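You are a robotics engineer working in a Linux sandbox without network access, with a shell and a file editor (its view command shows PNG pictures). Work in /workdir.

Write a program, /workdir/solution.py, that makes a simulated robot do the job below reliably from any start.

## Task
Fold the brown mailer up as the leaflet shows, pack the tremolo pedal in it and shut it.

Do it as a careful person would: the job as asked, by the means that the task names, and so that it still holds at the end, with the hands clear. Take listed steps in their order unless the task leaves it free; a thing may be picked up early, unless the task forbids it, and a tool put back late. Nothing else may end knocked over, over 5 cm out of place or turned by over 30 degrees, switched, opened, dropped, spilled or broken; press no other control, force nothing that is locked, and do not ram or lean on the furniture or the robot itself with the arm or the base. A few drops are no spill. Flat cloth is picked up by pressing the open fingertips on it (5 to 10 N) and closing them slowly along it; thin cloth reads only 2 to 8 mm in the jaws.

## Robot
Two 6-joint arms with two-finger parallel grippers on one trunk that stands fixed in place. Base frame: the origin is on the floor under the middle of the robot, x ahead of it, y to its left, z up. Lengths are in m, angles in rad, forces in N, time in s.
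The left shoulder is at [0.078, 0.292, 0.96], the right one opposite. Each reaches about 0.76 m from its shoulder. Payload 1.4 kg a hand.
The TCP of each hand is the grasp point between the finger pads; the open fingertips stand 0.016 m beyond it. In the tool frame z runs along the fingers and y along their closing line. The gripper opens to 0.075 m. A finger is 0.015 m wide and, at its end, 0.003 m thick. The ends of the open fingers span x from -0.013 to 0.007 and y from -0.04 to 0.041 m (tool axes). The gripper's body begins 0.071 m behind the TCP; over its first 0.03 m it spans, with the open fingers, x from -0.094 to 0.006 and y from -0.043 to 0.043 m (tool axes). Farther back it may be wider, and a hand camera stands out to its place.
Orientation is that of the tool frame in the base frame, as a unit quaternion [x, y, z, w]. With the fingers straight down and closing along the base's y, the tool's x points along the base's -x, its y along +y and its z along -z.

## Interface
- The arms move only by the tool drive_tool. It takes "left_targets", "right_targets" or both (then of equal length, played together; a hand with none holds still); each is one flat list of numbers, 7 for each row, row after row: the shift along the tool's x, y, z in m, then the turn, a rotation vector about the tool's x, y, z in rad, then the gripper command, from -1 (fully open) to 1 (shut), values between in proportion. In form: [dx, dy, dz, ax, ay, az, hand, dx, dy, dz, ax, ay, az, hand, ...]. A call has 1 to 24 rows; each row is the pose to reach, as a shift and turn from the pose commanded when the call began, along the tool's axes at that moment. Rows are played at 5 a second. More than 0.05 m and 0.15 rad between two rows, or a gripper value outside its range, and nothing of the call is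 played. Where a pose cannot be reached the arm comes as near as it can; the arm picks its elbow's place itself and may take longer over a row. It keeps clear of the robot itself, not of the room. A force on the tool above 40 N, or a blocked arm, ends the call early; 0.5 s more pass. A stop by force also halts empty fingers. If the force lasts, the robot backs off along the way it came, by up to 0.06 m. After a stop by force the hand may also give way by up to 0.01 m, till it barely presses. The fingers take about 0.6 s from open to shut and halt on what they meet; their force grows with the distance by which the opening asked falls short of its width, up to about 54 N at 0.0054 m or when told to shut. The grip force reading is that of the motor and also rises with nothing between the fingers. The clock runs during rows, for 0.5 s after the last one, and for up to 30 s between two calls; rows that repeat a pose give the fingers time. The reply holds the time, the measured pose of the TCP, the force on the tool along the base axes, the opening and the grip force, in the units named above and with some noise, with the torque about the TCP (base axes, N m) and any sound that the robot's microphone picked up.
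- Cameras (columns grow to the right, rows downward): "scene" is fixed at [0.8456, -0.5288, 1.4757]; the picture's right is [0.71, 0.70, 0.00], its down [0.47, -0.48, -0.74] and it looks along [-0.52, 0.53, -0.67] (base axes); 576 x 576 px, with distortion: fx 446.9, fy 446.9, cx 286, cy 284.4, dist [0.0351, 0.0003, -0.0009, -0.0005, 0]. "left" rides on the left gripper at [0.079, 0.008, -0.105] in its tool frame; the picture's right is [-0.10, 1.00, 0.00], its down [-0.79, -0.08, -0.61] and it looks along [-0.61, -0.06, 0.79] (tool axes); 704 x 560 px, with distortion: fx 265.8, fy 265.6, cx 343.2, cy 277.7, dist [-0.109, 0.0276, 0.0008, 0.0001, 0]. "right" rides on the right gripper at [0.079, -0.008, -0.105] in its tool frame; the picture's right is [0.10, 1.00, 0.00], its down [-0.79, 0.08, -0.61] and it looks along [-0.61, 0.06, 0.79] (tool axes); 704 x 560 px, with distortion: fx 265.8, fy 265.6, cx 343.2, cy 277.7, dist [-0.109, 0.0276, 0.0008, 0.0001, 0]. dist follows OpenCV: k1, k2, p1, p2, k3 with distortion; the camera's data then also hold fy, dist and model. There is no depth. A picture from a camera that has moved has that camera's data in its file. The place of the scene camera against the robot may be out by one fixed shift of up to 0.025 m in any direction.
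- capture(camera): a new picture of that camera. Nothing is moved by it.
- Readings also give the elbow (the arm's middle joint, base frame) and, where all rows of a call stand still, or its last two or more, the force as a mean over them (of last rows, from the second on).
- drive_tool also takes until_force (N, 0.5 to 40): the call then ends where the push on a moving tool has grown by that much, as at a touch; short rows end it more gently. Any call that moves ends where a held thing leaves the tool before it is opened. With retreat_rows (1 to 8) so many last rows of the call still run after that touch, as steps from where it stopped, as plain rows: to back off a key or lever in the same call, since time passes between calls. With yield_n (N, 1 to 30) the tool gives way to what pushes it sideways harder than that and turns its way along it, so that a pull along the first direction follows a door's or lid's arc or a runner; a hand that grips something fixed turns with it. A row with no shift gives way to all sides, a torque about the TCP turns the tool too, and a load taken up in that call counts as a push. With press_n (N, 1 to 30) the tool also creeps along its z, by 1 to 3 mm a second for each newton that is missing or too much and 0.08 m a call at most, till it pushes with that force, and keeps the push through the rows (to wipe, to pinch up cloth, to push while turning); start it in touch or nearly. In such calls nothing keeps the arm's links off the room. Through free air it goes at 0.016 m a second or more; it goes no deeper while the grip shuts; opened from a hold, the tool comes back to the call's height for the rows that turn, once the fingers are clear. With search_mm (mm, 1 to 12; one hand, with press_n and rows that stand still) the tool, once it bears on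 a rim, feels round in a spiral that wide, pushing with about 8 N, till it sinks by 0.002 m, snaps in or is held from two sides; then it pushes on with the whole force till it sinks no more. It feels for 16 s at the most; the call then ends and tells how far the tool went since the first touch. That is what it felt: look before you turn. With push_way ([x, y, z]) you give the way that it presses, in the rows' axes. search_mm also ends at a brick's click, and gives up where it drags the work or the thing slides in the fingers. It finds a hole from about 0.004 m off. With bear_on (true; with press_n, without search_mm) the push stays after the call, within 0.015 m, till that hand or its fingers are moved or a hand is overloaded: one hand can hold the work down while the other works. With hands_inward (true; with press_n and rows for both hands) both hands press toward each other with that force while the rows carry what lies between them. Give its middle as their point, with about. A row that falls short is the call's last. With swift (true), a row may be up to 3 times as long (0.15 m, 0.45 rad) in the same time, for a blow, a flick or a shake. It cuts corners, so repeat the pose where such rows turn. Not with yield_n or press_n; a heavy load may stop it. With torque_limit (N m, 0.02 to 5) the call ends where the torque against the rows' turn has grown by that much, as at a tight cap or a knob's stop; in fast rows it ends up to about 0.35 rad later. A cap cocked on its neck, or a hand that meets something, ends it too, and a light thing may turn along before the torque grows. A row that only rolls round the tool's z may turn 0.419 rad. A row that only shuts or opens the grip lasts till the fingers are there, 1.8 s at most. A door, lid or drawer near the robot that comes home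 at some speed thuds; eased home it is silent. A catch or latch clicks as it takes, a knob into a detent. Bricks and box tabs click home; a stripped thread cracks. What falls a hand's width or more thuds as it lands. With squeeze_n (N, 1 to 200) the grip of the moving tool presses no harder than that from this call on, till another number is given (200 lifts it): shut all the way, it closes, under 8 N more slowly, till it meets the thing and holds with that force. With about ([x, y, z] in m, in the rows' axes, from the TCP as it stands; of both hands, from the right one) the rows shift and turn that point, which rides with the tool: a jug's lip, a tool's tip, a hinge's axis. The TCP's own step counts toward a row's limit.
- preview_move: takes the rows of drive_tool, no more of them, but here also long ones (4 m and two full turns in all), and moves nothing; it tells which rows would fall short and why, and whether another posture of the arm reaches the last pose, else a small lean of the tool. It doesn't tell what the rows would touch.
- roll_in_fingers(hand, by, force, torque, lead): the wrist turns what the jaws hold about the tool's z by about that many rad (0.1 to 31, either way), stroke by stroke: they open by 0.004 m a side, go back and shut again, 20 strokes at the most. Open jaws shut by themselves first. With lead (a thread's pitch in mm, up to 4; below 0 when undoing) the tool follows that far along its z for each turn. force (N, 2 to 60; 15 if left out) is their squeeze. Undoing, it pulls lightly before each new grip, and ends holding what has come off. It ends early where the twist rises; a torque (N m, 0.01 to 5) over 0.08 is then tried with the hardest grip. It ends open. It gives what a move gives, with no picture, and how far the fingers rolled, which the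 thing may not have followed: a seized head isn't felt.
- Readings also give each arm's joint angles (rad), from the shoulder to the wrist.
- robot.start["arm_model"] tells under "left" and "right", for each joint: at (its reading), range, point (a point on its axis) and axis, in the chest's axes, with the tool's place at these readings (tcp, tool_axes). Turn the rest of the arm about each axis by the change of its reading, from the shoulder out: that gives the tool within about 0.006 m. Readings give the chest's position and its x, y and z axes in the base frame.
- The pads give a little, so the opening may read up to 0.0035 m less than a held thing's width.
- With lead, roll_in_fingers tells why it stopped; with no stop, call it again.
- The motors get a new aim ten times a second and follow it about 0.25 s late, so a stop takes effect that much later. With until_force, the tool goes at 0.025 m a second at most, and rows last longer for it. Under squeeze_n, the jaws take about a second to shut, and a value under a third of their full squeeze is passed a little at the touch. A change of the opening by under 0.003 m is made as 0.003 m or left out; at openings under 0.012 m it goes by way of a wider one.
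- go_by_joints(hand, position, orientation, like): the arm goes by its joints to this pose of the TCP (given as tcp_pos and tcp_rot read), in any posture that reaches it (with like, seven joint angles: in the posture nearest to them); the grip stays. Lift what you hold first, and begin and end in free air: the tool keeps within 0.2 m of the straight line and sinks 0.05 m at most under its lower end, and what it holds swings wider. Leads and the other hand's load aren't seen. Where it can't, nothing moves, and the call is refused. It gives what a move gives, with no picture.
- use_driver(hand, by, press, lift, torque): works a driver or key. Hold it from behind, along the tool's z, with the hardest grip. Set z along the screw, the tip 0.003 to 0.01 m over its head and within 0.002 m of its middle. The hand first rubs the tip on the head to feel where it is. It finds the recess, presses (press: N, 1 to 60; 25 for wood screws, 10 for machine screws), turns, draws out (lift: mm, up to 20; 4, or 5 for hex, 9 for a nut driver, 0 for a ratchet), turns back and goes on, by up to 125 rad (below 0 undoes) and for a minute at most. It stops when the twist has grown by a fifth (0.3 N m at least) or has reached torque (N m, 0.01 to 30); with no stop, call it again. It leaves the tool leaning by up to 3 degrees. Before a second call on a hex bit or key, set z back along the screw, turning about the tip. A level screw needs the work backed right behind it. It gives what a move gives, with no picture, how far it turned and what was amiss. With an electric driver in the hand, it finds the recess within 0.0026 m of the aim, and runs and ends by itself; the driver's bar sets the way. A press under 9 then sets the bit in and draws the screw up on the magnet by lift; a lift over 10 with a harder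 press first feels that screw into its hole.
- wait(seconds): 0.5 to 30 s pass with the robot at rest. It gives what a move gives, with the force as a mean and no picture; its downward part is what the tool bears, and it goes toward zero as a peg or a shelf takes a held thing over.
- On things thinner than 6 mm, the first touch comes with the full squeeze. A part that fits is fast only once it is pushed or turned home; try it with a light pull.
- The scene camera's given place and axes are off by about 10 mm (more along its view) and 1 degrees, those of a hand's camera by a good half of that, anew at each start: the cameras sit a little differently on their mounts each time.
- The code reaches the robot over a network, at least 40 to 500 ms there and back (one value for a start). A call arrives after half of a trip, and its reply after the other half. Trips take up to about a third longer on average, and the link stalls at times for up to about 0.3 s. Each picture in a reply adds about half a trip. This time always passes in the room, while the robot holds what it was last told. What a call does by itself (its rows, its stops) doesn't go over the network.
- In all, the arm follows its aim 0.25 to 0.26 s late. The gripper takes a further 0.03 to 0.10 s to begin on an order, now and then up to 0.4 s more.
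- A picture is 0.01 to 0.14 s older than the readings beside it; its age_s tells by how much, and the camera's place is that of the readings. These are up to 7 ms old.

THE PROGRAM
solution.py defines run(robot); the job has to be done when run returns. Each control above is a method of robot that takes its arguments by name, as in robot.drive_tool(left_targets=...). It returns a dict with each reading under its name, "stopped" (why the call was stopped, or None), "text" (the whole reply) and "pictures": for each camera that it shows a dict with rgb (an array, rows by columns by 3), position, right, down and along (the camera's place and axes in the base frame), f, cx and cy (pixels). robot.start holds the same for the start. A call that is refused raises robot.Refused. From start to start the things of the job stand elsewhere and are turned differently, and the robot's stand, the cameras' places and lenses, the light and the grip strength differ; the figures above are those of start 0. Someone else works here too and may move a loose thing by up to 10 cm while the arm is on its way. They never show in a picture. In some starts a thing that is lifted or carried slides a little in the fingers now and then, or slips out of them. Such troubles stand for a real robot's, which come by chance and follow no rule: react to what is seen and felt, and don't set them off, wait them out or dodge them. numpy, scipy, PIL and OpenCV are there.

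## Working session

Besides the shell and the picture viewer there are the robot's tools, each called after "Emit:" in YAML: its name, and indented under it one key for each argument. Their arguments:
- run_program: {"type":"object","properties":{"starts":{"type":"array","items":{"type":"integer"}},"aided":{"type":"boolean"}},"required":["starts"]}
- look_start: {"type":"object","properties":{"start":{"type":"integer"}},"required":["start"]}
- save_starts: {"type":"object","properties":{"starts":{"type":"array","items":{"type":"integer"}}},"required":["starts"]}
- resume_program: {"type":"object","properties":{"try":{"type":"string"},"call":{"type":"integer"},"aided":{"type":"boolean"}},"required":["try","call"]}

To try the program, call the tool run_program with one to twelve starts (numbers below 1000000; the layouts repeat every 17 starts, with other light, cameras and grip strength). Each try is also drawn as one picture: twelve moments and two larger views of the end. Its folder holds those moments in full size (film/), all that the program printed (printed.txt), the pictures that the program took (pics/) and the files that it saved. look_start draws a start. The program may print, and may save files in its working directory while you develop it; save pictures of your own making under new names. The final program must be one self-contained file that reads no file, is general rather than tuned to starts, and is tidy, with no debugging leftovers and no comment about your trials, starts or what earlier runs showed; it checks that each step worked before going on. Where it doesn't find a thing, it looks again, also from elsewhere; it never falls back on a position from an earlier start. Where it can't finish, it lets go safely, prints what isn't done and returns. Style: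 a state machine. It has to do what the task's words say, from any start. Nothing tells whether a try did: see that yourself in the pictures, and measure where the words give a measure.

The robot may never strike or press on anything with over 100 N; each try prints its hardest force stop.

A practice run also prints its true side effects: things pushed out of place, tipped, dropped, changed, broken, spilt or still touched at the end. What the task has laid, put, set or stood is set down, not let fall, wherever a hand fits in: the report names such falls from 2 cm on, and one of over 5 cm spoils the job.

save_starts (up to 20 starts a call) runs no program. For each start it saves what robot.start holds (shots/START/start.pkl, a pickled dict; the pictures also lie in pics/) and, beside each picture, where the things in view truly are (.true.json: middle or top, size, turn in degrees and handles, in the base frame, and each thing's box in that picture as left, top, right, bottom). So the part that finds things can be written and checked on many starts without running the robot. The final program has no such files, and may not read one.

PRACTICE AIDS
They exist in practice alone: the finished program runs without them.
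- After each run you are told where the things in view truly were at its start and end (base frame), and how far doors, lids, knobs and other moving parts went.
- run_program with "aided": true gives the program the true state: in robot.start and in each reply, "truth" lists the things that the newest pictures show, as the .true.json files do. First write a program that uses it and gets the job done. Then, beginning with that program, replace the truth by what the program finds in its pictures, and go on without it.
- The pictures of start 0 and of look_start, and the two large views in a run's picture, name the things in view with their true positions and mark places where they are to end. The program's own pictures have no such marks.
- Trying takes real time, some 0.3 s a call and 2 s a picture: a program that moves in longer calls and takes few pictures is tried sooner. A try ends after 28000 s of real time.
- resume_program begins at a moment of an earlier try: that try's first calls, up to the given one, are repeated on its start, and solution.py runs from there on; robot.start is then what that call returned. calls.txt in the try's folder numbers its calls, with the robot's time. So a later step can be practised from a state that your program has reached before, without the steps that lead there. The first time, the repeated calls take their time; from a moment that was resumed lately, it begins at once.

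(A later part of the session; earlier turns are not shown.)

```bash
cd /workdir; cat dev/src/d_folding.py; cat dev/harness.py dev/head.py dev/w.sh dev/sum.sh
```

```text
# ---------------------------------------------------------------- folding

FOLD_PLACE = {RIGHT: flat_pose(400, 78, 8), LEFT: flat_pose(420, 20, 0)}    # where each side is best reached


def on_wall(end, angle, v, radius=45.0, off=3.0):
    """A point beside the outer face of the front (end -1) or the back (end 1) wall."""
    a = np.radians(angle)
    return np.array([end * (WALL_U + radius * np.cos(a) + off * np.sin(a)), v,
                     CARD / 2 + radius * np.sin(a) - off * np.cos(a)])


def square_to_wall(end, angle, push, along=0.0):
    """A force that folds that wall, with a part toward its crease."""
    a = np.radians(angle)
    return [-end * (push * np.sin(a) + along * np.cos(a)), 0, push * np.cos(a) - along * np.sin(a)]


def straddle(lid, lean, tuck, push, along, depth=28.0):
    """One fingertip on the lid, at that depth from the tuck's crease; the other holds the tuck at its angle."""
    a, off = np.radians([lid, lid - lean])
    out, normal = np.array([-np.sin(a), 0, np.cos(a)]), np.array([np.cos(a), 0, np.sin(a)])
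    width = 44 if tuck is None else depth * (np.sin(off) + np.cos(off) * np.tan(np.radians(180 - tuck) - off)) + 3
    return Way([WALL_U, -22, HEIGHT + CARD / 2] + (LID_END - WALL_END - depth) * out + 2 * normal,
               ry(-lean) @ tilt(30 - lean / 5, 0, 90), width, -push * normal - along * out, finger=-1)


def require(condition, complaint):
    if not condition:
        raise Hitch(complaint)


class Folding(Handling):
    """The strokes that fold the card. One hand works, the other holds the mailer down."""

    def __init__(self, robot):
        super().__init__(robot)
        self.packed = False

    def press(self, u, v, R, force):
        self.move(hold=[Way([u, v, 0] + min(80, self.where(self.hold)[2]) * slant(R), R, 0), Way([u, v, CARD + 3]),
                        Way(force=[0, 0, -force])], step=15)

    def let_go(self, height=80):
        T = self.to_box(self.hold.row.goal)
        self.move(hold=[Way(force=[0, 0, 0]), Way(T[:3, 3] + height * slant(T[:3, :3]))])

    def hold_front(self, force=15):
        """Pinch the front wall, which sets it upright, and press the box down by it."""
        if self.hold.row.force.any():
            if abs(self.hold.row.force[2] + force) > 1:
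                self.move(hold=[Way(force=[0, 0, -force])])
            return
        lean, z, width = (45, 42, 26) if self.packed else (41, 35, 44)
        R, p = tilt(-lean, 0, -90), np.array([-WALL_U, 34, z])
        self.move(hold=[Way(p + (110 - z) * slant(R), R, width)])
        self.move(hold=[Way(p)], step=12)
        self.move(hold=[Way(width=0), Way(), Way(), Way(force=[0, 0, -force])])
        require(1 < self.hold.opening < 6, "the front wall is not between the fingers")
        self.mailer["front"] = 90
        self.look()

    def release_front(self):
        if self.hold.row.force.any():
            self.move(hold=[Way(force=[0, 0, 0]), Way(width=22), Way()])
            self.let_go(60)

    def drag_box(self, target):
        """Slide the box by its pinched front wall."""
        held = self.to_box(self.hold.row.goal)
        self.move(hold=[Way(force=[0, 0, -2])])
        self.box = target
        self.mailer.update(pose_state(target))
        self.move(hold=[Way(held[:3, 3], held[:3, :3])], step=10, turn=3)

    def get_under(self, place, direction=0):
        """Lift a flat flap by friction on its edge, and roll the fingertip's other corner under it."""
        frame = rz(direction)

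        def corner(inward, z, R=None, force=None):
            return Way(np.r_[place, 0] + frame @ [0, inward, z], R if R is None else frame @ R, 40,
                       force and frame @ force, finger=-1, x=-6)

        self.move([corner(-6, 30, tilt(8, 2, turn=8)), corner(-6, 6)])
        self.move([corner(-6, -6)], step=5, settle=1)
        table = self.where(self.work, -1, -6)[2] + 0.6
        z = table + 8
        self.move([corner(0, table, force=[0, 2, -6]), *[corner(0, table, force=[0, 5.5, -6])] * 2,
                   corner(0, table, force=[0, 5.5, 0]), corner(0.5, z, force=[0, 5.5, 1]),
                   corner(1, z, tilt(10, -26, turn=8)), corner(1, z, tilt(28, -26), [0, 4.5, 1]),
                   corner(1, z, tilt(48, -25, turn=-3), [0, 3.5, 1])], step=4, turn=6)
        return table

    def lift_wing(self):
        """Bend a wing up a little, which lets the fingers in under the lid."""
        def under(angle, force):
            a = np.radians(angle)
            return Way([142, -WING_V - 30 * np.cos(a), 2 + 30 * np.sin(a)], force=force, finger=-1)

        self.press(85, 10, tilt(-52, 0, 180, 35), 28)
        table = self.get_under([137.5, -116.6], -32)
        self.move([Way([141, -104, table + 8], tilt(52, -22, turn=-15), force=[0, 2, 0], finger=-1),
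                   under(35, [0, 2, 2]), under(58, [0, 2, 1]), Way(), Way(), under(25, [0, 0, 0]),
                   Way([138, -135, 14], finger=-1), Way([120, -160, 60])], step=6)
        self.let_go()

    def raise_back(self):
        """Fold lid and back wall over together, far enough that they spring back to upright."""
        def under(angle, push=2.8, R=None, v=-56, radius=84, along=0):
            return Way(on_wall(1, angle, v, radius, 5), R, None, square_to_wall(1, angle, push, along))

        self.press(-20, 42, tilt(-52, 0, 180, 35), 28)
        self.move([Way([122, -140, 25], tilt(54, -8, turn=-42), 0)])
        self.move([Way([126, -128, 7]), Way([134, -100, 6]), Way([133, -84, 6], tilt(56, -8, turn=-30), force=[0, 0, 1.5]),
                   under(12, 2.5, tilt(62, -5, turn=-18), -78), under(24, 2.8, tilt(70, 0, turn=-8), -70),
                   under(36, 2.8, tilt(68, 4), -60)], step=8)
        self.move([under(48, R=tilt(60, 8)), under(60, R=tilt(54, 12)), under(75), under(90), under(105, R=tilt(54, 5)),
                   under(120, 3.4, tilt(54, -5), radius=72), under(136, 3.8, tilt(54, -12), radius=68, along=2.5)], step=10)
        self.move(hold=[Way([-20, 46, 6], force=[0, 0, 0]), Way([-36, 84, 8]), Way([-36, 84, 3], force=[0, 0, -12])], step=15)
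        self.move([under(144, 8, radius=68, along=3), under(153, 12, radius=68, along=4)], step=8)
        self.call("wait", seconds=8)
        self.move([under(135, 2, radius=70), under(115, 1, tilt(54, 5)), under(90, 0, tilt(54, 15)), under(74, 0),
                   Way([85, -150, 100], tilt(45, 0, turn=-20)), Way([10, -190, 130], tilt(12))])
        self.move(hold=[Way(force=[0, 0, 0]), Way([-30, 110, 60])])

    def lift_front(self):
        """Tip the blank back by its lid, pinch the front wall as it rises, and fold it up against the table."""
        back = self.mailer["back"]

        def on_lid(angle):
            return Way(on_wall(1, angle, 15, 180, -4))

        def pinch(angle, shift=0, width=None, force=None, radius=42):
            return Way(on_wall(-1, angle, -42, radius, 0) + [shift, 0, 0], ry(angle - 90) @ tilt(40, 0, 90), width, force)

        self.move(work=[Way([-60, -150, 110], tilt(30, 0, 90)), pinch(50, -9, 36, radius=85)],
                  hold=[Way([-10, 110, 180], tilt(-20, -15, -90), 0), on_lid(back + 12)])
        self.move(hold=[on_lid(min(back - 21, 55))], step=8, settle=1)
        self.move([pinch(45, -9), pinch(45, -9, 12), Way()], step=8)
        self.move(hold=[on_lid(back + 12), Way([-10, 130, 180])], step=12)
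        self.move([pinch(45, -9, 0), Way(), Way(), pinch(48, -9, force=[0, 0, -7])], step=8)
        require(1 < self.work.opening < 9, "the front wall was missed")
        self.move([pinch(angle) for angle in (60, 75, 90, 103)], step=8)
        self.move([pinch(85), pinch(62, force=[0, 0, -1])], step=8)
        self.box = FOLD_PLACE[RIGHT] @ pose([-12, 0, 0])
        self.mailer.update(pose_state(FOLD_PLACE[RIGHT]))
        self.move([pinch(60), pinch(58, force=[0, 0, 0]), pinch(58, width=36), pinch(58, radius=85),
                   Way([-70, -120, 100])], step=8, turn=3)

    def raise_front(self):
        """Fold the front wall over, far enough that it springs back to upright."""
        def under(angle, push=4.8, R=None, along=0):
            return Way(on_wall(-1, angle, -37, 49, 4), R, None, square_to_wall(-1, angle, push, along))

        self.move(hold=[Way([0, 70, 100], tilt(-19, -18, -90))])
        self.press(28, 38, tilt(-19, -18, -90), 24)
        self.move([Way([-102, -75, 90], tilt(50, 0, 130, -56), 0)])
        self.move([Way([-102, -45, 65]), under(30, 0)], [Way(R=tilt(-19, -6, -90))], step=10)
        self.move([under(45, 0, tilt(54, 0, 140, -58)), under(60, 3), under(75, R=tilt(60, 0, 145, -54)), under(90),
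                   under(105, R=tilt(60, 0, 155, -44)), under(120), under(128, along=2)], step=7)
        self.move(hold=[Way(force=[0, 0, -12])])
        self.move([under(144, 6, tilt(60, 0, 160, -38), along=3), under(153, 10, along=4)], step=4)
        self.call("wait", seconds=8)
        self.move([under(135, 2), under(115, 1), under(90, 0), under(72, 0), Way([-85, -60, 80])])
        self.move(hold=[Way(R=tilt(-15, -17, -90))])
        self.let_go()

    def flatten_wing(self):
        """Push the wing that served to lift the lid back out of the hand's way."""
        self.move([Way([-5, -150, 110], tilt(55, 0, 0, -14), 0)])
        self.move([Way([-5, -106, 110]), Way([40, -108, 110]), Way([66, -100, 110]), Way(), Way(),
                   Way([30, -112, 110]), Way([0, -160, 100])], step=12)

    def fold_ear(self, end):
        def round_crease(angle, R=None, radius=30, z=18):
            a = np.radians(angle)
            return Way([end * (WALL_U + 1 - radius * np.sin(a)), -EAR_V - radius * np.cos(a), z], R)

        behind = end * (WALL_U + 28 + 36 / np.tan(np.radians(self.mailer["back" if end > 0 else "front"])))
        if end > 0:
            first, last = tilt(55, -6, 0, -8), tilt(58, -8, 0, -18)
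            self.move([Way([0, -160, 70], first, 0), Way([behind - 8, -140, 30])])
        else:
            first, last = tilt(38, -22, 90), tilt(38, -4, 90)
            self.move([Way([0, -150, 80], first, 0), Way([behind, -140, 60])])
        self.move([Way([behind, -108, 20]), round_crease(-25), round_crease(5), round_crease(30), round_crease(50, first, 32),
                   round_crease(75, last, 33), round_crease(100, radius=33)], step=8, settle=1)
        self.move([round_crease(70), round_crease(40, None, 50, 30), Way([0, -150, 60])])

    def set_ears(self):
        """Spread both ears nearly flat against their walls, so that they spring back to a right angle."""
        self.move([Way([0, -140, 40], tilt(38, 0, 90), 44)])
        self.move([Way([0, -118, 14]), Way([0, -90, 14]), Way([0, -75, 14], width=50), Way([0, -64, 13], width=60),
                   Way([0, -59, 12], width=68), Way([0, -57, 12], width=75)], step=8, settle=12)
        self.move([Way([0, -62, 14], width=50), Way([0, -85, 14], width=40), Way([0, -120, 20]), Way([0, -170, 90])], step=10)

    def raise_side(self):
        """Pinch the inner wall and break all three creases of the side by it."""
        def on_inner(outer, inner, back=-28, **rest):
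            a, b = np.radians([outer, inner])
            reach = OUTER_V + HEIGHT * np.cos(a) + 38 * np.cos(b)
            return Way([-12, -reach, CARD / 2 + HEIGHT * np.sin(a) + 38 * np.sin(b)], tilt(min(60, 90 - inner), back), **rest)

        table = self.get_under([-12, -SIDE_END])
        self.move([Way([-12, 16 - SIDE_END, table + 9], force=[0, 1, 0], finger=-1, x=-6)], step=4)
        self.move([on_inner(3, 25, -25, force=[0, 0, 0], finger=-1), Way(width=0, finger=-1), Way(), Way(), Way()], step=8)
        require(1 < self.work.opening < 6, "the side was missed")
        self.move([on_inner(2, 30, -25, force=[0, 7, 0]), on_inner(2, 45), on_inner(2, 65), on_inner(2, 78)], step=8)
        self.move([on_inner(0, inner, force=[0, -6, -8]) for inner in (82, 100, 113)], step=8)
        self.move([on_inner(outer, inner, force=[0, 0, 0]) for outer, inner in ((15, 108), (35, 105), (60, 105))], step=8)
        self.move([on_inner(33, 90), Way(width=30), Way([-12, -140, 115]), Way([-12, -185, 110], tilt(20, -28))])

    def square_back(self):
        """Push the lid forward, so that the back wall stands upright for the side to lock."""
        behind = WALL_U + 20 + 152 / np.tan(np.radians(self.mailer["back"] - 5))
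        self.move([Way([20, -180, 150], tilt(55, 0, 0, -14), 0), Way([behind, -135, 155]), Way([behind, -52, 152])])
        self.move([Way([90, -52, 160]), Way([42, -52, 165]), Way(), Way()], step=10)
        self.move([Way([75, -54, 168]), Way([75, -135, 170]), Way([0, -215, 110], tilt(45, -20))], step=15)

    def roll_side(self):
        """Roll the side over the ears, and press its tab into the slot."""
        def inner(v, z, lean, width):
            return Way([-3, v, z], tilt(lean, -32), width, finger=1)

        self.move([Way([-3, -185, 40], tilt(55, -32), 0), Way([-3, -150, 14]), Way([-3, -125, 15]), Way([-3, -100, 28]),
                   Way([-3, -85, 32], force=[0, 2, 0]), Way(), Way([-3, -150, 35], force=[0, 0, 0])], step=12)
        self.move([inner(-150, 78, 62, 58), inner(-110, 78, 62, 58), inner(-88, 78, 62, 58), inner(-66, 74, 56, 52),
                   inner(-52, 67, 44, 49), inner(-44, 58, 33, 49), inner(-41, 45, 15, 46), inner(-44, 30, 3, 41),
                   inner(-51, 20, 0, 34)], step=9)
        self.clicked = False
        self.move([inner(-60, 14, 0, 25), inner(-68, 14, 0, 17), Way([-3, -80.3, 16], width=8), Way(), Way(), Way()], step=8)
        for z, push in ((13, 10), (10, 18), (8, 24), (6, 28)):
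            done = self.clicked
            self.move([Way([-3, -80.3, z], force=[0, 0, -push])], settle=1)
            if done:
                break
        self.move([Way(force=[0, 0, -2])])
        self.move([Way(width=26, force=[0, 0, 0]), Way([-20, -80, 75]), Way([-20, -170, 110], tilt(0, -32))])

    def lower_pedal(self):
        """Carry the held pedal over the side wall and set it on the box's floor."""
        self.box, R = state_pose(self.mailer), tilt(self.taken_from[1], 0, 90)
        self.carry([Way([-5, -190, 40], R)], step=18)
        self.carry([Way([-5, -150, 103]), Way([-4, 0, 103])], step=18)
        self.carry([Way([-3, 0, 60]), Way([-3, 0, 20], force=[0, 0, -1])], step=8, settle=1)
        self.taken_from, self.pedal = None, pose_state(self.box)
        self.move([Way(width=51, force=[0, 0, 0]), Way(), Way(), Way(np.array([-3, 0, 20]) + 80 * slant(R))], step=10)

    def fold_wing(self):
        """Push a wing round from behind, so far that it springs back to a right angle. The lid gives a little."""
        def behind(angle, R=None, push=3.5, radius=40, give=0):
            a = np.radians(angle)
            normal = np.array([np.cos(a), -np.sin(a), 0])
            return Way([WALL_U - give - radius * np.sin(a), -WING_V - radius * np.cos(a), 109] + 4 * normal,
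                       R, None, -push * normal)

        self.move([Way([20, -175, 125], tilt(62, 0, 90, -5), 0), Way([68, -150, 115]), behind(-30, push=0, radius=38)])
        self.move([behind(0, push=0, radius=38), behind(30, radius=38, give=5), behind(60, give=4),
                   behind(90, tilt(64, 0, 100, -20)), behind(120), behind(135, tilt(66, 0, 115, -34), radius=38)], step=8)
        followed = self.work.lag() < 13
        self.move([behind(160, radius=36), behind(190, push=4, radius=36), *[Way()] * 4, behind(140, push=0),
                   behind(105, push=0), behind(75, push=0), Way([-15, -135, 120], tilt(45, 0, 70, -15)),
                   Way([-22, -110, 118], tilt(10))], step=12)
        return followed

    def bend_tuck(self):
        """Pinch the tuck flap and start its crease."""
        def pinch(angle, width=None, radius=28, v=-40, back=0):
            a = np.radians(angle)
            return Way([WALL_U + back - radius * np.sin(a), v, LID_END - WALL_U + CARD / 2 + radius * np.cos(a)],
                       ry(-angle) @ tilt(42, 0, 90), width)

        self.move([Way([30, -120, 225], tilt(42, 0, 90), 40), pinch(0, radius=70, v=-75), pinch(0)], step=15)
        self.move([pinch(0, 0), Way(), Way()])
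        require(1 < self.work.opening < 6, "the tuck flap was missed")
        self.move([pinch(25), pinch(50, back=5), pinch(72, back=18)], step=8)
        self.move([pinch(45), pinch(45, 30), pinch(42, radius=72, v=-60)], step=10)

    def fold_tuck(self):
        """Fold the tuck flap down, and keep it so with the fingers astride the lid's edge."""
        corner = np.array([WALL_U, -22, LID_END - WALL_U + CARD / 2])

        def on_edge(angle, push):
            a = np.radians(angle)
            return Way(corner + [18 - 52 * np.sin(a), 0, 1 + 52 * np.cos(a)], ry(-70) @ tilt(36, 0, 90), 20,
                       [0, 0, -push], finger=1)

        def on_face(angle, lean, width):
            a = np.radians(angle)
            out, normal = np.array([-np.sin(a), 0, np.cos(a)]), np.array([np.cos(a), 0, np.sin(a)])
            return Way(corner + 38 * out + 3 * normal, ry(-lean) @ tilt(30, 0, 90), width, -5 * normal, finger=1)

        self.move([Way(corner + [-25, -15, 65], ry(-60) @ tilt(36, 0, 90), 20, finger=1), on_edge(25, 0), on_edge(40, 0)], step=15)
        self.move([on_edge(55, 2), on_edge(70, 4), on_edge(85, 4.5), on_face(100, 55, 30), on_face(112, 30, 45),
                   on_face(124, 5, 44), straddle(0, 0, 130, 0, 5)], step=8)

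    def brace_front(self):
        """Set the closed fingers against the outside of the front wall, so that the box cannot slide forward."""
        self.release_front()
        self.move(hold=[Way([-60, 45, 82], tilt(-52, 0, -50, 35), 0), Way([-62, 25, 70], tilt(-60, 0, -15, 68)),
                        Way([-62, 15, 48])])
        self.move(hold=[Way([-56, 14, 39]), Way([-49, 14, 38], force=[1.5, 0, 0])], step=8)

    def close_lid(self):
        """Swing the lid down with the tuck held in, and press it home."""
        self.brace_front()
        try:
            for ways in ([straddle(3, 0, 130, 1, 3), straddle(20, 12, 130, 3, 3), straddle(40, 22, 126, 3.5, 3)],
                         [straddle(56, 32, 120, 3.5, 2), straddle(66, 26, 113, 4, 1)],
                         [straddle(73, 0, None, 4, 0), straddle(82, -8, None, 4, 0), straddle(90, -8, None, 8, 0)]):
                self.move(ways, step=8)
                require(self.work.lag() < 14, "the lid does not follow")
            self.move([straddle(90, -8, None, 16, 0), straddle(90, -8, None, 0, 0)], step=8)
        finally:
            T = self.to_box(self.work.row.goal)
            self.move([Way(width=60, force=[0, 0, 0]), Way(T[:3, 3] - 70 * T[:3, 2])], step=15)
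            self.move(hold=[Way([-62, 20, 50], force=[0, 0, 0]), Way([-62, 110, 95], tilt(-45, 0, -10, 45))])
"development harness: truth instead of perception, checkpoints, logs"
import sys,glob,pickle,os,types,json,time,traceback
sys.path.insert(0,'/workdir/dev')
import numpy as np
def load():
    m=types.ModuleType('sol'); sys.modules['sol']=m
    src='\n\n'.join(open(f).read() for f in sorted(glob.glob('/workdir/dev/src/*.py')))
    open('/workdir/tmp/sol_all.py','w').write(src)
    exec(compile(src,'/workdir/tmp/sol_all.py','exec'),m.__dict__); return m
S=load()
LAST={}; _fit=S.fit; _ls=S.least_squares
def fit(*a): LAST['fit']=_fit(*a); return LAST['fit']
S.fit=fit
def ls(f,*a,**k): r=_ls(f,*a,**k); LAST['misfit']=np.linalg.norm(r.fun[:-len(r.x)].reshape(-1,6),axis=1); return r
S.least_squares=ls
KEY={'front wall':'front','back wall':'back','lid':'lid','tuck flap':'tuck'}; SH={'front':'F','back':'B','lid':'L','tuck':'T'}
for s,n in ((1,'left'),(-1,'right')):
    for a,k,c in (('front ear','front ear','fe'),('back ear','back ear','be'),('outer wall','outer','o'),('wall top','top','t'),('inner wall','inner','i'),('lid wing','wing','w')):
        KEY[n+' '+a]=(k,s); SH[k,s]=n[0]+c
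class Dev(S.Job):
    gauge=np.eye(4); npic=0
    def setup(s,robot):
        s.log=open('log.txt','w'); s.texts=open('texts.txt','w'); s.trace=[]; s.verbose=True; s.looks=[]; s.pedals=[]; s.shots=[]; s.npic=0; s.wall=time.time()
    def absorb(s,r):
        if not r.get('truth'): return
        s.seen=set()
        for t in r['truth']:
            if t['name']=='brown mailer': s.rawbox=S.flat_pose(t['centre'][0]*1000,t['centre'][1]*1000,t['yaw']+90); s.tbox=s.gauge@s.rawbox; s.ttilt=(t['tilt'],t['centre'][2]*1000-741)
            elif t['name']=='tremolo pedal': s.tpedal=t
            elif t['name'][13:] in KEY: s.tang[KEY[t['name'][13:]]]=t['now']; s.seen.add(KEY[t['name'][13:]])
    def call(s,name,**a):
        r=super().call(name,**a); s.ncall+=1; s.absorb(r); s.grasp={n:r.get(n+'_grasp_force',0) for n in ('left','right')}; s.time=r.get('time',s.time)
        odd=[l for l in r['text'].split('\n') if any(w in l for w in ('sound','heard','short','stopped','click'))]
        print(s.ncall,r['text'],file=s.texts)
        if odd: s.say('   !!',' | '.join(odd)[:260])
        return r
    def say(s,*a): print(*a,file=s.log); s.log.flush()
    def plan(s,arm,ways,step,turn):
        rows=super().plan(arm,ways,step,turn); s.last[arm.name]=(ways[-1],rows); return rows
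    fine=0
    def move(s,work=(),hold=(),**k):
        if s.fine==1 and work and not hold and len(work)>1:
            for w in work: ok=s.move1([w],**k)
            return ok
        return s.move1(work,hold,**k)
    def move1(s,work=(),hold=(),**k):
        s.last={}; a0=dict(s.tang); ok=super().move(work,hold,**k)
        f=sys._getframe(2); o='%d %s:'%(s.ncall,f.f_code.co_name[:10])
        for arm in (s.work,s.hold):
            if arm.name in s.last:
                if s.grasp[arm.name]>2 and arm.opening>1: o+=' g%.0f'%s.grasp[arm.name]
                w=s.last[arm.name][0]; o+=' %s%s F%s w%.0f'%(arm.name[0].upper(),np.round(s.where(arm,w.finger,w.x)).astype(int).tolist(),np.round(s.box_vector(arm.felt)).astype(int).tolist(),arm.opening)
        D=S.inverse(S.state_pose(s.mailer) if hasattr(s,'mailer') else s.box)@s.tbox; e=np.round([D[0,3],D[1,3],S.heading(D),*s.ttilt]).astype(int)
        if np.abs(e).max()>1: o+=' box%s'%e.tolist()
        o+=' '+' '.join('%s%d'%(SH[k],round(v)) for k,v in s.tang.items() if abs(v-s.shown.get(k,0))>(0.9 if s.fine else 2.5))
        s.shown.update({k:v for k,v in s.tang.items() if abs(v-s.shown.get(k,0))>(0.9 if s.fine else 2.5)})
        s.trace.append(dict(call=s.ncall,tag=f.f_code.co_name,rows={n:[(r.commanded,r.width,r.goal) for r in v[1]] for n,v in s.last.items()},now={a.name:(a.q,a.row.width,a.tip()) for a in s.arms.values()},box=s.tbox,a0=a0,a1=dict(s.tang)))
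        if s.verbose: s.say(o.replace(', ',','))
        return ok
    def picture(s,arm=None,play=(1.0,0.25)):
        p=super().picture(arm,play); s.npic+=1
        s.shots.append((s.npic,arm.name if arm else 'scene',p.place,play,[part for e in s.arms.values() for part in e.parts()])); return p
    def look(s,expected=None,*a,**k):
        s.shots=[]; before={**s.mailer,**S.pose_state(s.box)}; t=time.process_time(); ok=False
        try: super().look(expected,*a,**k); ok=True
        finally:
            s.looks.append(dict(tag=sys._getframe(1).f_code.co_name,shots=s.shots,before=before,expected=expected,locked=set(s.locked),truth={**S.pose_state(s.tbox),**s.tang},found=dict(s.mailer),ok=ok)); s.shots=[]
            if ok: s.say('   look#%d'%(len(s.looks)-1),'%d %.2f'%(LAST['fit'].hits,LAST['fit'].share),'err',err(s),' '.join('%s%d/%d'%(SH[k],round(s.mailer[k]),round(v)) for k,v in s.tang.items() if abs(v-s.mailer[k])>3 or k in (expected or {})),'%.1fs'%(time.process_time()-t))
    def adjust(s,seen):
        t=time.process_time()
        try: super().adjust(seen)
        finally:
            s.gauge=S.state_pose(s.mailer)@S.inverse(s.rawbox); s.tbox=s.gauge@s.rawbox
            s.say('   calib n%d misfit %.1f max %.1f gauge'%(len(seen),LAST['misfit'].mean(),LAST['misfit'].max()),np.round([*(s.tbox-s.rawbox)[:2,3],S.heading(s.gauge)],1).tolist(),'at',np.round([s.mailer[k] for k in('x','y','turn')]).tolist(),'%.0fs'%(time.process_time()-t))
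    def spot_pedal(s):
        s.shots=[]; before=dict(s.pedal); ok=super().spot_pedal(); t=getattr(s,'tpedal',None)
        s.pedals.append(dict(shots=s.shots,before=before,truth=t,gauge=s.gauge))
        if t:
            D=S.inverse(s.gauge@S.flat_pose(t['centre'][0]*1000,t['centre'][1]*1000,t['yaw']-90))@S.state_pose(s.pedal)
            s.say('   pedal',bool(ok),'true',t['centre'],t['yaw'],'tilt',t.get('tilt'),'err',np.round([D[0,3],D[1,3],(S.heading(D)+90)%180-90],1).tolist())
        return ok
    def choose_grasp(s):
        g=super().choose_grasp(); s.say('   grasp',round(S.heading(g[0])),g[1:]); return g
    def snap(s,*cams):
        for c in cams: s.call('capture',camera=c)
    def checkpoint(s,name):
        s.call('wait',seconds=0.5)
        s.say('== %s call %d t=%.0f wall=%.0f'%(name,s.ncall,s.time,time.time()-s.wall),' '.join('%s%d'%(SH[k],round(v)) for k,v in s.tang.items() if abs(v)>2))
        d={k:v for k,v in s.__dict__.items() if k not in('robot','log','trace','texts','looks','shots','pedals')}
        pickle.dump(d,open('/workdir/tmp/ck/%s.pkl'%ckname(s.lastreply()),'wb'))
    def lastreply(s): return dict(time=s.time,left_tcp_pos=s.arms[1].reading[:3,3]/1000)
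    def finish(s):
        pickle.dump((s.arms,s.trace),open('trace.pkl','wb')); pickle.dump(s.looks,open('looks.pkl','wb')); pickle.dump(s.pedals,open('pedals.pkl','wb'))
def ckname(r): return '%.1f_%d_%d'%(r['time'],round(r['left_tcp_pos'][0]*1e4),round(r['left_tcp_pos'][1]*1e4))
def nearest_ck(r):
    want=np.array([float(x) for x in ckname(r).split('_')]); best=None
    for f in sorted(glob.glob('/workdir/tmp/ck/*.pkl'),key=os.path.getmtime,reverse=True):
        d=np.abs(np.array([float(x) for x in os.path.basename(f)[:-4].split('_')])-want)@[20,1,1]
        if best is None or d<best[0]-1e-6: best=(d,f)
    if best[0]>6: print('checkpoint far',best,want)
    return best[1]
class Aided(Dev):
    def locate(s,*a,**k): s.box=s.tbox.copy(); s.angles={**dict(back=79,front=60),**{k:v for k,v in s.tang.items() if not(isinstance(s.robot,object) and type(s.robot).__name__=='Fake')}}
def make(robot,cls=Aided,cal='004_start15'):
    if robot.start['time']>0:
        j=cls.__new__(cls); j.__dict__.update(pickle.load(open(nearest_ck(robot.start),'rb'))); j.robot=robot
    else:
        j=cls(robot); j.ncall=0; j.tang={}; j.shown={}; j.time=0; j.absorb(robot.start)
        if cal:
            C=pickle.load(open('/workdir/tmp/cal.pkl','rb'))
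            for a in j.arms.values():
                x=C[cal,a.name][0]; a.offset=x[:6]; a.sag=x[15:21]; a.stand=S.pose([x[12]*1000,x[13]*1000,0],S.rotation([0,0,x[14]])); a.stay()
            j.locate()
    j.setup(robot); return j
def play(robot,steps,**k):
    j=make(robot,**k)
    try:
        for st in steps:
            name,*args=st if isinstance(st,tuple) else (st,)
            if callable(name): name(j); continue
            getattr(j,name)(*args); j.checkpoint(name+str([a for a in args if np.isscalar(a)] or ''))
    finally: j.finish()
    return j
def err(j,state=None,T=None):
    D=S.inverse(j.tbox)@(S.state_pose(state or j.mailer) if T is None else T); return np.round([D[0,3],D[1,3],S.heading(D)],1).tolist()

def go(robot,state=None,until=None,tries=2,before=None,fine=()):
    j=make(robot,cls=Dev,cal=None); state=state or getattr(j,'next','survey'); hitches=S.Counter()
    try:
        if before: before(j)
        while state and state!=until:
            j.side,method,following,again=S.STATES[state]; j.fine=2 if state in fine or fine=='all' else 0
            try:
                getattr(j,method)(); j.next=following; j.checkpoint(state); state=following
            except (S.Hitch,robot.Refused) as h:
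                j.say('!!!! HITCH',state,str(h)[:200]); hitches[state]+=1
                try: j.recover()
                except (S.Hitch,robot.Refused) as h: j.say('!!!! in recover',str(h)[:200])
                j.next=again; j.checkpoint('recovered')
                if hitches[state]>=tries: j.say('GAVE UP'); break
                state=again
        if not state: j.say('DONE')
    except Exception: j.say(traceback.format_exc()); raise
    finally: j.finish()
    return j
import sys; sys.path.insert(0,'/workdir/dev')
from harness import *
Way=S.Way; tilt=S.tilt; on_wall=S.on_wall; square_to_wall=S.square_to_wall
def fine(j): j.fine=1
def mid(j): j.fine=2
def coarse(j): j.fine=0
def pic(j): j.snap('scene')
def ck(j): j.checkpoint('ck')
def left(j): j.side=1
def right(j): j.side=-1
def ang(j): j.say('      ',' '.join('%s%.1f'%(SH[k],j.tang[k]) for k in (('outer',j.side),('top',j.side),('inner',j.side),'front','back')))
#!/bin/bash
# w.sh : write solution.py from stdin with the dev header
(echo "import sys; sys.path.insert(0,'/workdir/dev')"; echo "from head import *"; cat) > /workdir/solution.py
#!/bin/bash
# sum.sh RUN [pattern]: summary lines of all starts of a run
for d in /workdir/runs/$1_start*; do echo "#### $(basename $d)"; grep -E "${2:-HITCH|recover|GAVE|DONE|Error|!!}" $d/log.txt | cut -c1-${W:-200}; done
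```

```bash
cd /workdir; grep -n -A14 "== start front wall" runs/080_start31/log.txt | cut -c1-190; echo; grep -A12 "== start front wall" runs/080_start18/log.txt | cut -c1-190;  echo; grep -h "raise_fron" runs/080_start{17,21,23,25,28,29}/log.txt | grep -E "F1[2-5][0-9]" | cut -c1-150
```

```text
94:== start front wall call 135 t=356 wall=842 lbe-12 lw20 B72 F50 rbe-12
95-136 raise_fron: L[-2,69,98] F[0,-1,0] w0 
96-137 press: L[18,43,-1] F[-2,-1,26] w0 
97-138 raise_fron: R[-103,-72,89] F[0,0,1] w0 
98-139 raise_fron: R[-91,-37,22] F[-1,0,1] w0 L[20,42,1] F[-1,0,25] w0 
99-140 raise_fron: R[-20,-39,40] F[-1,0,2] w0 F132
100-141 raise_fron: L[24,39,4] F[0,1,14] w0 
101-   !! stopped in row 6 (left hand): the force on the tool passed its limit at 40 N (the readings are from after the stop); the commanded pose is now the measured one
102-!!!! HITCH front wall a move was stopped: stopped in row 6 (left hand): the force on the tool passed its limit at 40 N (the readings are from after the stop); the commanded pose is now t
103-143 recover: L[19,-176,113] F[1,1,0] w0 box[5,1,2,0,0] lfe-8 F139 rfe-8
104-144 recover: R[-38,-177,113] F[1,0,-1] w0 box[19,-6,7,0,0] lfe-5 rfe-5
105-145 rest: R[-1,-178,112] F[-1,0,0] w0 L[0,174,114] F[-1,-1,0] w0 box[19,-6,7,0,0] F80
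106-   look#11 419 0.74 err [-0.1, 0.1, 0.6] lfe1/-5 F51/80 rfe1/-5 3.7s
107-== recovered call 149 t=398 wall=928 lbe-12 lfe-5 lw20 B73 F80 rbe-12 rfe-5
108:== start front wall call 150 t=400 wall=929 lbe-12 lfe-5 lw20 B73 F80 rbe-12 rfe-5
109-151 raise_fron: L[-2,71,98] F[1,0,0] w0 
110-152 press: L[18,47,-2] F[-2,0,26] w0 
111-153 raise_fron: R[-104,-77,87] F[1,0,-1] w0 
112-154 raise_fron: R[-95,-40,16] F[0,0,1] w0 L[19,46,0] F[-1,1,26] w0 
113-155 raise_fron: R[-22,-45,35] F[-1,1,3] w0 F134
114-156 raise_fron: L[23,42,3] F[0,0,15] w0 
115-   !! stopped in row 5 (left hand): the force on the tool passed its limit at 40 N (the readings are from after the stop); the commanded pose is now the measured one
116-!!!! HITCH front wall a move was stopped: stopped in row 5 (left hand): the force on the tool passed its limit at 40 N (the readings are from after the stop); the commanded pose is now t
117-158 recover: L[20,-175,112] F[-1,0,-1] w0 box[8,0,3,0,0] 
118-159 recover: R[-43,-176,110] F[0,0,-1] w0 box[16,-4,7,0,0] 
119-160 rest: R[-2,-178,110] F[-2,0,1] w0 L[-1,176,113] F[-1,1,0] w0 box[16,-4,7,0,0] 
120-   look#12 422 0.73 err [0.0, -0.1, 0.2] lfe2/-6 F52/136 rfe2/-6 3.7s
121-== recovered call 164 t=442 wall=1015 lbe-12 lfe-6 lw20 B74 F136 rbe-12 rfe-6
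122-GAVE UP

== start front wall call 132 t=333 wall=794 lbe-11 lw23 B73 F52 rbe-10
133 raise_fron: L[0,70,99] F[1,0,0] w0 
134 press: L[20,42,-1] F[-1,0,22] w0 
135 raise_fron: R[-102,-73,91] F[0,0,0] w0 
136 raise_fron: R[-92,-36,24] F[0,-2,0] w0 L[22,41,1] F[-1,0,22] w0 
137 raise_fron: R[-20,-39,41] F[-1,0,3] w0 F130
138 raise_fron: L[25,38,3] F[1,0,12] w0 
139 raise_fron: R[-7,-38,26] F[-9,-6,16] w0 box[7,1,2,0,0] lfe-26 rfe-26 F147
141 raise_fron: R[-84,-57,81] F[0,1,-1] w0 box[7,1,2,0,0] lfe-18 rfe-18 F88
142 raise_fron: L[25,39,3] F[0,0,13] w0 box[7,1,2,0,0] 
143 let_go: L[4,57,87] F[1,0,0] w0 box[7,1,2,0,0] 
144 front_wall: R[-30,-165,110] F[-1,0,1] w0 L[-29,150,111] F[-1,1,0] w0 box[7,1,2,0,0] 
   look#9 373 0.91 err [-0.8, -0.2, 0.4] lfe-17/-18 rfe-17/-18 F89/88 2.4s

137 raise_fron: R[-18,-38,43] F[-1,1,3] w0 F130
139 raise_fron: R[-7,-35,27] F[-9,-2,15] w0 box[3,0,1,0,0] rfe-29 F148 lfe-29
120 raise_fron: R[-19,-38,43] F[-1,0,2] w0 F128
122 raise_fron: R[-8,-38,26] F[-8,-6,15] w0 box[3,0,1,0,0] lfe-27 F147 rfe-27
109 raise_fron: R[-19,-38,42] F[-2,0,4] w0 F130
111 raise_fron: R[-8,-37,27] F[-8,-5,15] w0 box[3,0,1,0,0] rfe-28 F148 lfe-28
117 raise_fron: R[-18,-39,42] F[-1,0,3] w0 F130
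119 raise_fron: R[-9,-32,27] F[-5,0,12] w0 box[2,-1,0,0,0] lfe-28 F147 rfe-28
```

```bash
cd /workdir; cat dev/clear.py dev/scan.py; cat /tmp/f1.py /tmp/f2.py /tmp/d1.py
```

```text
"clearances along a trace: clear.py [run dir] ; or a fake run of solution.py with no argument"
import sys,os; sys.path.insert(0,'/workdir/dev')
from harness import *
import geo,cv2
from scipy.spatial import ConvexHull,cKDTree
from scipy.spatial.transform import Rotation
def surface(V,d=7):
    H=ConvexHull(V); out=[V]
    for t in H.simplices:
        a,b,c=V[t]; n=int(max(np.linalg.norm(b-a),np.linalg.norm(c-a),np.linalg.norm(c-b))/d)+1
        i,j=np.triu_indices(n+1); out.append(a+np.outer(i/n,b-a)+np.outer((n-j)/n,c-a))
    P=np.vstack(out); _,k=np.unique(np.round(P/(d*.6)),axis=0,return_index=True); return np.vstack([V,P[k]])
HC={}
def cloud(arm,tip,w,q):
    q,miss=arm.solve(tip@S.inverse(S.TIP),q); T,P,A=arm.chain(q); wi=int(round(w/2))*2
    if wi not in HC: HC[wi]={n:surface(v,3.5 if n[0]=='f' else 7) for n,v in geo.hand(wi).items()}
    C={n:S.apply(T,v) for n,v in HC[wi].items()}
    c6=S.apply(T,[-44,0,0]); c5=P[4]+A[4]*((c6-P[4])@A[4]); c4=P[3]+A[3]*((c5-P[3])@A[3]); c3=P[2]+A[2]*((c4-P[2])@A[2])
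    for n,a,b,r in (('m6',c6-T[:3,2]*150,c6-T[:3,2]*195,32),('m5',c5-A[4]*20*A[0][2],c5-A[4]*88*A[0][2],30),('m4',c4-A[3]*40,c4+A[3]*40,33),('fore',c4,c3,33)):
        C[n]=np.vstack([geo.cyl(a+(b-a)*t,a+(b-a)*(t+.1),r,16) for t in np.linspace(0,.9,5)]+[[a,b]])
    return C,q,miss
SDF={}
for k,p in S.PANELS.items():
    im=np.ones((900,900),np.uint8); cv2.fillPoly(im,[np.round(p.outline[:,::-1]+400).astype(np.int32)],0); SDF[k]=cv2.distanceTransform(im,cv2.DIST_L2,5)
def bodydist(V):
    e=np.stack([V[:,0]-150,V[:,2]-850,np.abs(V[:,1])-422],1); c=np.stack([np.hypot(V[:,0]-60,np.abs(V[:,1])-300)-78,V[:,2]-859],1)
    return min((np.linalg.norm(np.maximum(x,0),axis=1)+np.minimum(x.max(1),0)).min() for x in (e,c))-5
def check(arms,trace,card=True,skip=()):
    arms={a.name:a for a in arms.values()}; state=None; cmd={}
    for t in trace:
        if state is None: state={n:(v[2],v[1],v[0]) for n,v in t['now'].items()}
        n=max(len(v) for v in t['rows'].values()); worst={}
        def note(k,v,lim):
            if v<lim and v<worst.get(k,1e9): worst[k]=v
        for i in sorted(set(list(range(0,n,2))+[n-1])):
            C={}
            for h in arms:
                if h in t['rows']:
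                    r=t['rows'][h][min(i,len(t['rows'][h])-1)]; state[h]=(r[2],r[1],state[h][2]); cmd[h]=r[0]
                C[h],q,miss=cloud(arms[h],*state[h]); state[h]=(*state[h][:2],q)
                if h not in t['rows']: continue
                m=np.degrees(np.minimum(q-arms[h].limits[:,0],arms[h].limits[:,1]-q)); note('%s j%d'%(h[0],m.argmin()+1),m.min(),8); note(h[0]+' miss',-miss,-1)
                note(h[0]+' elbow',np.degrees(3.05-q[2]),12)
                for p,V in C[h].items():
                    if not(p[0]=='f' and p[-1]=='0'): note('%s.%s table'%(h[0],p),V[:,2].min()-740,8)
                    note('%s.%s leaflet'%(h[0],p),((790+0.8*(V[:,2]-740)-V[:,0]-V[:,1])/1.62).min(),0)
                    if p!='fore': note('%s.%s body'%(h[0],p),bodydist(V),12)
            names={h:np.concatenate([[p]*len(V) for p,V in C[h].items()]) for h in C}; A={h:np.vstack(list(C[h].values())) for h in C}
            d,k=cKDTree(A['left']).query(A['right'],distance_upper_bound=30); j=d.argmin()
            if d[j]<30: note('L.%s R.%s'%(names['left'][k[j]],names['right'][j]),d[j],12)
            K={h:cloud(arms[h],cmd[h]@S.TIP,state[h][1],state[h][2])[0] for h in arms if h in cmd}
            if len(K)==2:
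                N={h:np.concatenate([[p]*len(V) for p,V in K[h].items()]) for h in K}; B={h:np.vstack(list(K[h].values())) for h in K}
                d,k=cKDTree(B['left']).query(B['right'],distance_upper_bound=30); j=d.argmin()
                if d[j]<30: note('cmd L.%s R.%s'%(N['left'][k[j]],N['right'][j]),d[j],15)
            for h in t['rows']:
                for p,V in K[h].items():
                    if p!='fore': note('cmd %s.%s body'%(h[0],p),bodydist(V),8)
                q,miss=arms[h].solve(cmd[h],state[h][2]); m=np.degrees(np.minimum(q-arms[h].limits[:,0],arms[h].limits[:,1]-q)); note('cmd %s j%d'%(h[0],m.argmin()+1),m.min(),4)
            if card and i==n-1:
                PP=S.panel_poses(t['a1'])
                for h in arms:
                    for k,T in PP.items():
                        V=S.apply(S.inverse(t['box']@T),A[h]); ij=np.clip(np.round(V[:,:2]+400).astype(int),0,899)
                        d=np.hypot(SDF[k][ij[:,0],ij[:,1]],np.maximum(np.abs(V[:,2]-1.35)-1.35,0)); j=d.argmin()
                        if not(k=='base' and names[h][j][0]=='f'): note('%s.%s~%s'%(h[0],names[h][j],SH.get(k,k)),d[j],3)
        if worst: print(t['call'],t['tag'][:10],'; '.join('%s %.0f'%kv for kv in worst.items()))
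class Fake:
    def __init__(s,i=15):
        s.start=pickle.load(open(f'/workdir/runs/004_start{i}/log.pkl','rb'))[0] if i in(6,8,15) else pickle.load(open(f'/workdir/shots/{i}/start.pkl','rb'))
        s.r=dict(s.start,text='',stopped=None); s.arms={n:S.Arm(s.start,k) for k,n in S.NAME.items()}
    def put(s,n,T):
        a=s.arms[n]; a.reading=T; a.q=a.solve(T,a.q)[0]
        s.r[n+'_tcp_pos']=T[:3,3]/1000; s.r[n+'_tcp_rot']=Rotation.from_matrix(T[:3,:3]).as_quat(); s.r[n+'_joint angles']=np.insert(a.q,2,0)
    def drive_tool(s,squeeze_n=None,**k):
        for n,a in s.arms.items():
            if n+'_targets' in k:
                R=np.reshape(k[n+'_targets'],(-1,7)); T0=a.reading; P=np.eye(4)
                for r in R:
                    D=S.pose(r[:3]*1000,S.rotation(r[3:6])); E=S.inverse(P)@D; P=D; s.put(n,T0@D)
                    if np.linalg.norm(E[:3,3])>49 or np.linalg.norm(S.rotation_vector(E[:3,:3]))>0.149: print('LONG ROW',n)
                s.r[n+'_width']=(1-R[-1,6])*0.0375
        s.r['time']+=len(R)*.2+.8; return dict(s.r)
    def wait(s,seconds): s.r['time']+=seconds; return dict(s.r)
    def capture(s,camera): return dict(s.r)
if __name__=='__main__':
    if len(sys.argv)>1:
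        d=sys.argv[1] if sys.argv[1]!='last' else max(glob.glob('/workdir/runs/*/'),key=os.path.getmtime)
        check(*pickle.load(open(d+'/trace.pkl','rb')))
    else:
        os.chdir('/workdir/tmp'); ns={}; exec(open('/workdir/solution.py').read(),ns); ns['run'](Fake())
        check(*pickle.load(open('trace.pkl','rb')),card=False)
"margins of candidate hand poses: design aid"
from clear import *
import itertools
tilt,Way,on_wall=S.tilt,S.Way,S.on_wall
def job(box=(380,55,10),side=-1):
    j=S.Job(Fake()); j.box=S.flat_pose(*box); j.side=side; return j
def place(j,arm,p,R,w=0,F=(0,0,0),finger=0):
    goal=j.to_world(S.pose(np.array(p,float)-R@[0,finger*w/2,0],R))
    q=arm.q
    T0=arm.tip(); 
    for t in (.34,.67):
        d=S.rotation_vector(T0[:3,:3].T@goal[:3,:3]); q=arm.solve(S.pose(T0[:3,3]+t*(goal[:3,3]-T0[:3,3]),T0[:3,:3]@S.rotation(t*d)),q)[0]
    C,q,miss=cloud(arm,goal,w,q); H=dict(arm=arm,C=C,q=q,miss=miss,p=S.apply(j.to_world(S.pose(p)),[0,0,0]),K=C,qc=q)
    if np.any(F):
        qc,_=arm.joints_for(goal,q,j.box[:3,:3]@(np.array(F)*[1,-j.side,1])); H['K'],H['qc'],_=cloud(arm,arm.chain(qc)[0]@S.TIP,w,qc)
    H['A']=np.vstack(list(C.values())); H['B']=np.vstack(list(H['K'].values())); H['n']=np.concatenate([[p]*len(V) for p,V in C.items()])
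    return H
def margins(j,H,angles,other=None,free=14,skip=(),leaf=810):
    m={}; a=H['arm']
    for q in (H['q'],H['qc']):
        r=np.degrees(np.minimum(q-a.limits[:,0],a.limits[:,1]-q)); k='j%d'%(r.argmin()+1); m[k]=min(m.get(k,99),(r.min()-3)*1.5)
    m['elbow']=(np.degrees(3.05-H['q'][2])-5)*1.5
    if H['miss']>1: m['miss']=-H['miss']
    far=np.linalg.norm(H['A']-H['p'],axis=1)>free; V=H['A'][far]; n=H['n'][far]
    big=~np.isin(n,('f10','f-10'))
    m['table']=V[big,2].min()-743; m['leaflet']=((leaf+0.8*(V[:,2]-740)-V[:,0]-V[:,1])/1.62).min()
    m['body']=min(bodydist(H[k][H['n']!='fore']) for k in 'AB')
    if other is not None:
        if 'tA' not in other: other['tA']=cKDTree(other['A']); other['tB']=cKDTree(other['B'])
        m['hands']=min(other['tA'].query(H['A'],distance_upper_bound=40)[0].min(),40)-5; m['cmdhands']=min(other['tB'].query(H['B'],distance_upper_bound=40)[0].min(),40)-5
    near=np.linalg.norm(V-j.box[:3,3],axis=1)<260; V=V[near]; n=n[near]; big=big[near]
    for ang in angles if isinstance(angles,list) else [angles]:
      for k,T in S.panel_poses(ang).items():
        if k in skip: continue
        W=S.apply(S.inverse(j.box@T),V); ij=np.clip(np.round(W[:,:2]+400).astype(int),0,899)
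        d=np.hypot(SDF[k][ij[:,0],ij[:,1]],np.maximum(np.abs(W[:,2]-1.35)-1.35,0))*np.where(big,1,4); i=d.argmin(); key=n[i]+'~'+SH.get(k,k); m[key]=min(m.get(key,99),d[i]-2)
    return m
def worst(m,n=2): return ' '.join('%s %.0f'%kv for kv in sorted(m.items(),key=lambda kv:kv[1])[:n])
def best(j,arm,cands,p,angles,other=None,w=0,F=(0,0,0),finger=0,n=4,**k):
    out=[]
    for c in cands:
        m=margins(j,place(j,arm,p,tilt(*c),w,F,finger),angles,other,**k); out.append((min(m.values()),c,m))
    out.sort(key=lambda x:-x[0])
    for v,c,m in out[:n]: print('   ',c,worst(m))
    return out
import sys; sys.path.insert(0,'/workdir/dev')
from clear import *
from util import load_start
os.chdir('/workdir/tmp')
for i in range(17):
    s,d=load_start(i); j=make(Fake(i),cls=Dev,cal=None); j.verbose=False; j.side=-1
    m=d['brown mailer']; p=d['tremolo pedal']; j.rawbox=j.tbox=S.flat_pose(m['centre'][0]*1000,m['centre'][1]*1000,m['yaw']+90); j.ttilt=(0,0)
    j.mailer.update(S.pose_state(j.tbox)); j.pedal=dict(x=p['centre'][0]*1000,y=p['centre'][1]*1000,turn=p['yaw']-90)
    j.box=S.FLAT_PLACE; flip=np.diag([1,-1,1]); pp,R=S.VIEWS[8]; j.move([S.Way(pp,R,0)],[S.Way(flip@pp,flip@R@flip,0)],step=35,turn=7.5,settle=2)
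    j.picture=lambda *a:None; j.spot_pedal=lambda:True; j.carry=lambda w,**k:j.move(w,**k)
    j.find_pedal()
    if 0:
        j.take_pedal(); j.put_pedal(S.flat_pose(630,-135 if i in(5,6) else -175,-78),max(j.taken_from[1],32)); j.find_pedal()
    j.box=j.tbox; t=time.time(); j.slide_blank(); j.rest()
    print("--",i,[(S.apply(S.inverse(j.tbox),t[0][2][:3,3]).round().tolist()) for t in j.trace[-3]["rows"].values()]); check(j.arms,j.trace,card=False)
import sys; sys.path.insert(0,'/workdir/dev')
from clear import *
os.chdir('/workdir/tmp')
j=make(Fake(15),cls=Dev,cal=None); j.verbose=False; j.side=-1
j.rawbox=j.tbox=j.box=S.flat_pose(420,20,0); j.ttilt=(0,0); j.mailer.update(S.pose_state(j.tbox)); j.packed=True
S.require=lambda *a:None; j.look=lambda *a:None
A0={'front':90,'back':90}
for s in (1,-1): A0.update({('outer',s):90,('top',s):88,('inner',s):92,('front ear',s):90,('back ear',s):90,('wing',s):90})
j.tang=dict(A0); j.rest()
j.side=1; j.hold_front(); j.fold_wing(); j.free_box(); j.side=-1; j.hold_front(); j.fold_wing(); j.tuck(); j.tang.update(tuck=130,lid=5); n=len(j.trace)
j.fold_tuck(); j.close_lid(); j.rest()
k=[i for i,t in enumerate(j.trace) if t['tag']=='close_lid']
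for i,(L,T) in zip(k,((40,126),(66,113),(66,113),(90,90),(90,90),(90,90),(90,90))): j.trace[i]['a1'].update(lid=L,tuck=T)
j.trace[-1]['a1'].update(lid=90,tuck=90)
check(j.arms,j.trace,card=True)
import sys; sys.path.insert(0,'/workdir/dev')
from harness import *
for d in sorted(glob.glob('/workdir/runs/080*')+glob.glob('/workdir/runs/079*')):
    arms,tr=pickle.load(open(d+'/trace.pkl','rb')); A={a.name:a for a in arms.values()}; o=[]
    for t in tr:
        for n,rows in t['rows'].items():
            q=t['now'][n][0]; T=A[n].chain(q)[0]; D=S.inverse(T)@rows[-1][0]; dist=np.linalg.norm(D[:3,3])
            if dist>42:
                qc=A[n].solve(rows[-1][0],q)[0]
                o.append('%d%s:%s %.0f/%.0f/%.1f'%(t['call'],n[0],t['tag'][:7],dist,np.degrees(np.linalg.norm(S.rotation_vector(D[:3,:3]))),np.degrees(np.abs(qc-q).max())))
    print(d[14:],'  '.join(o[:9]))
```

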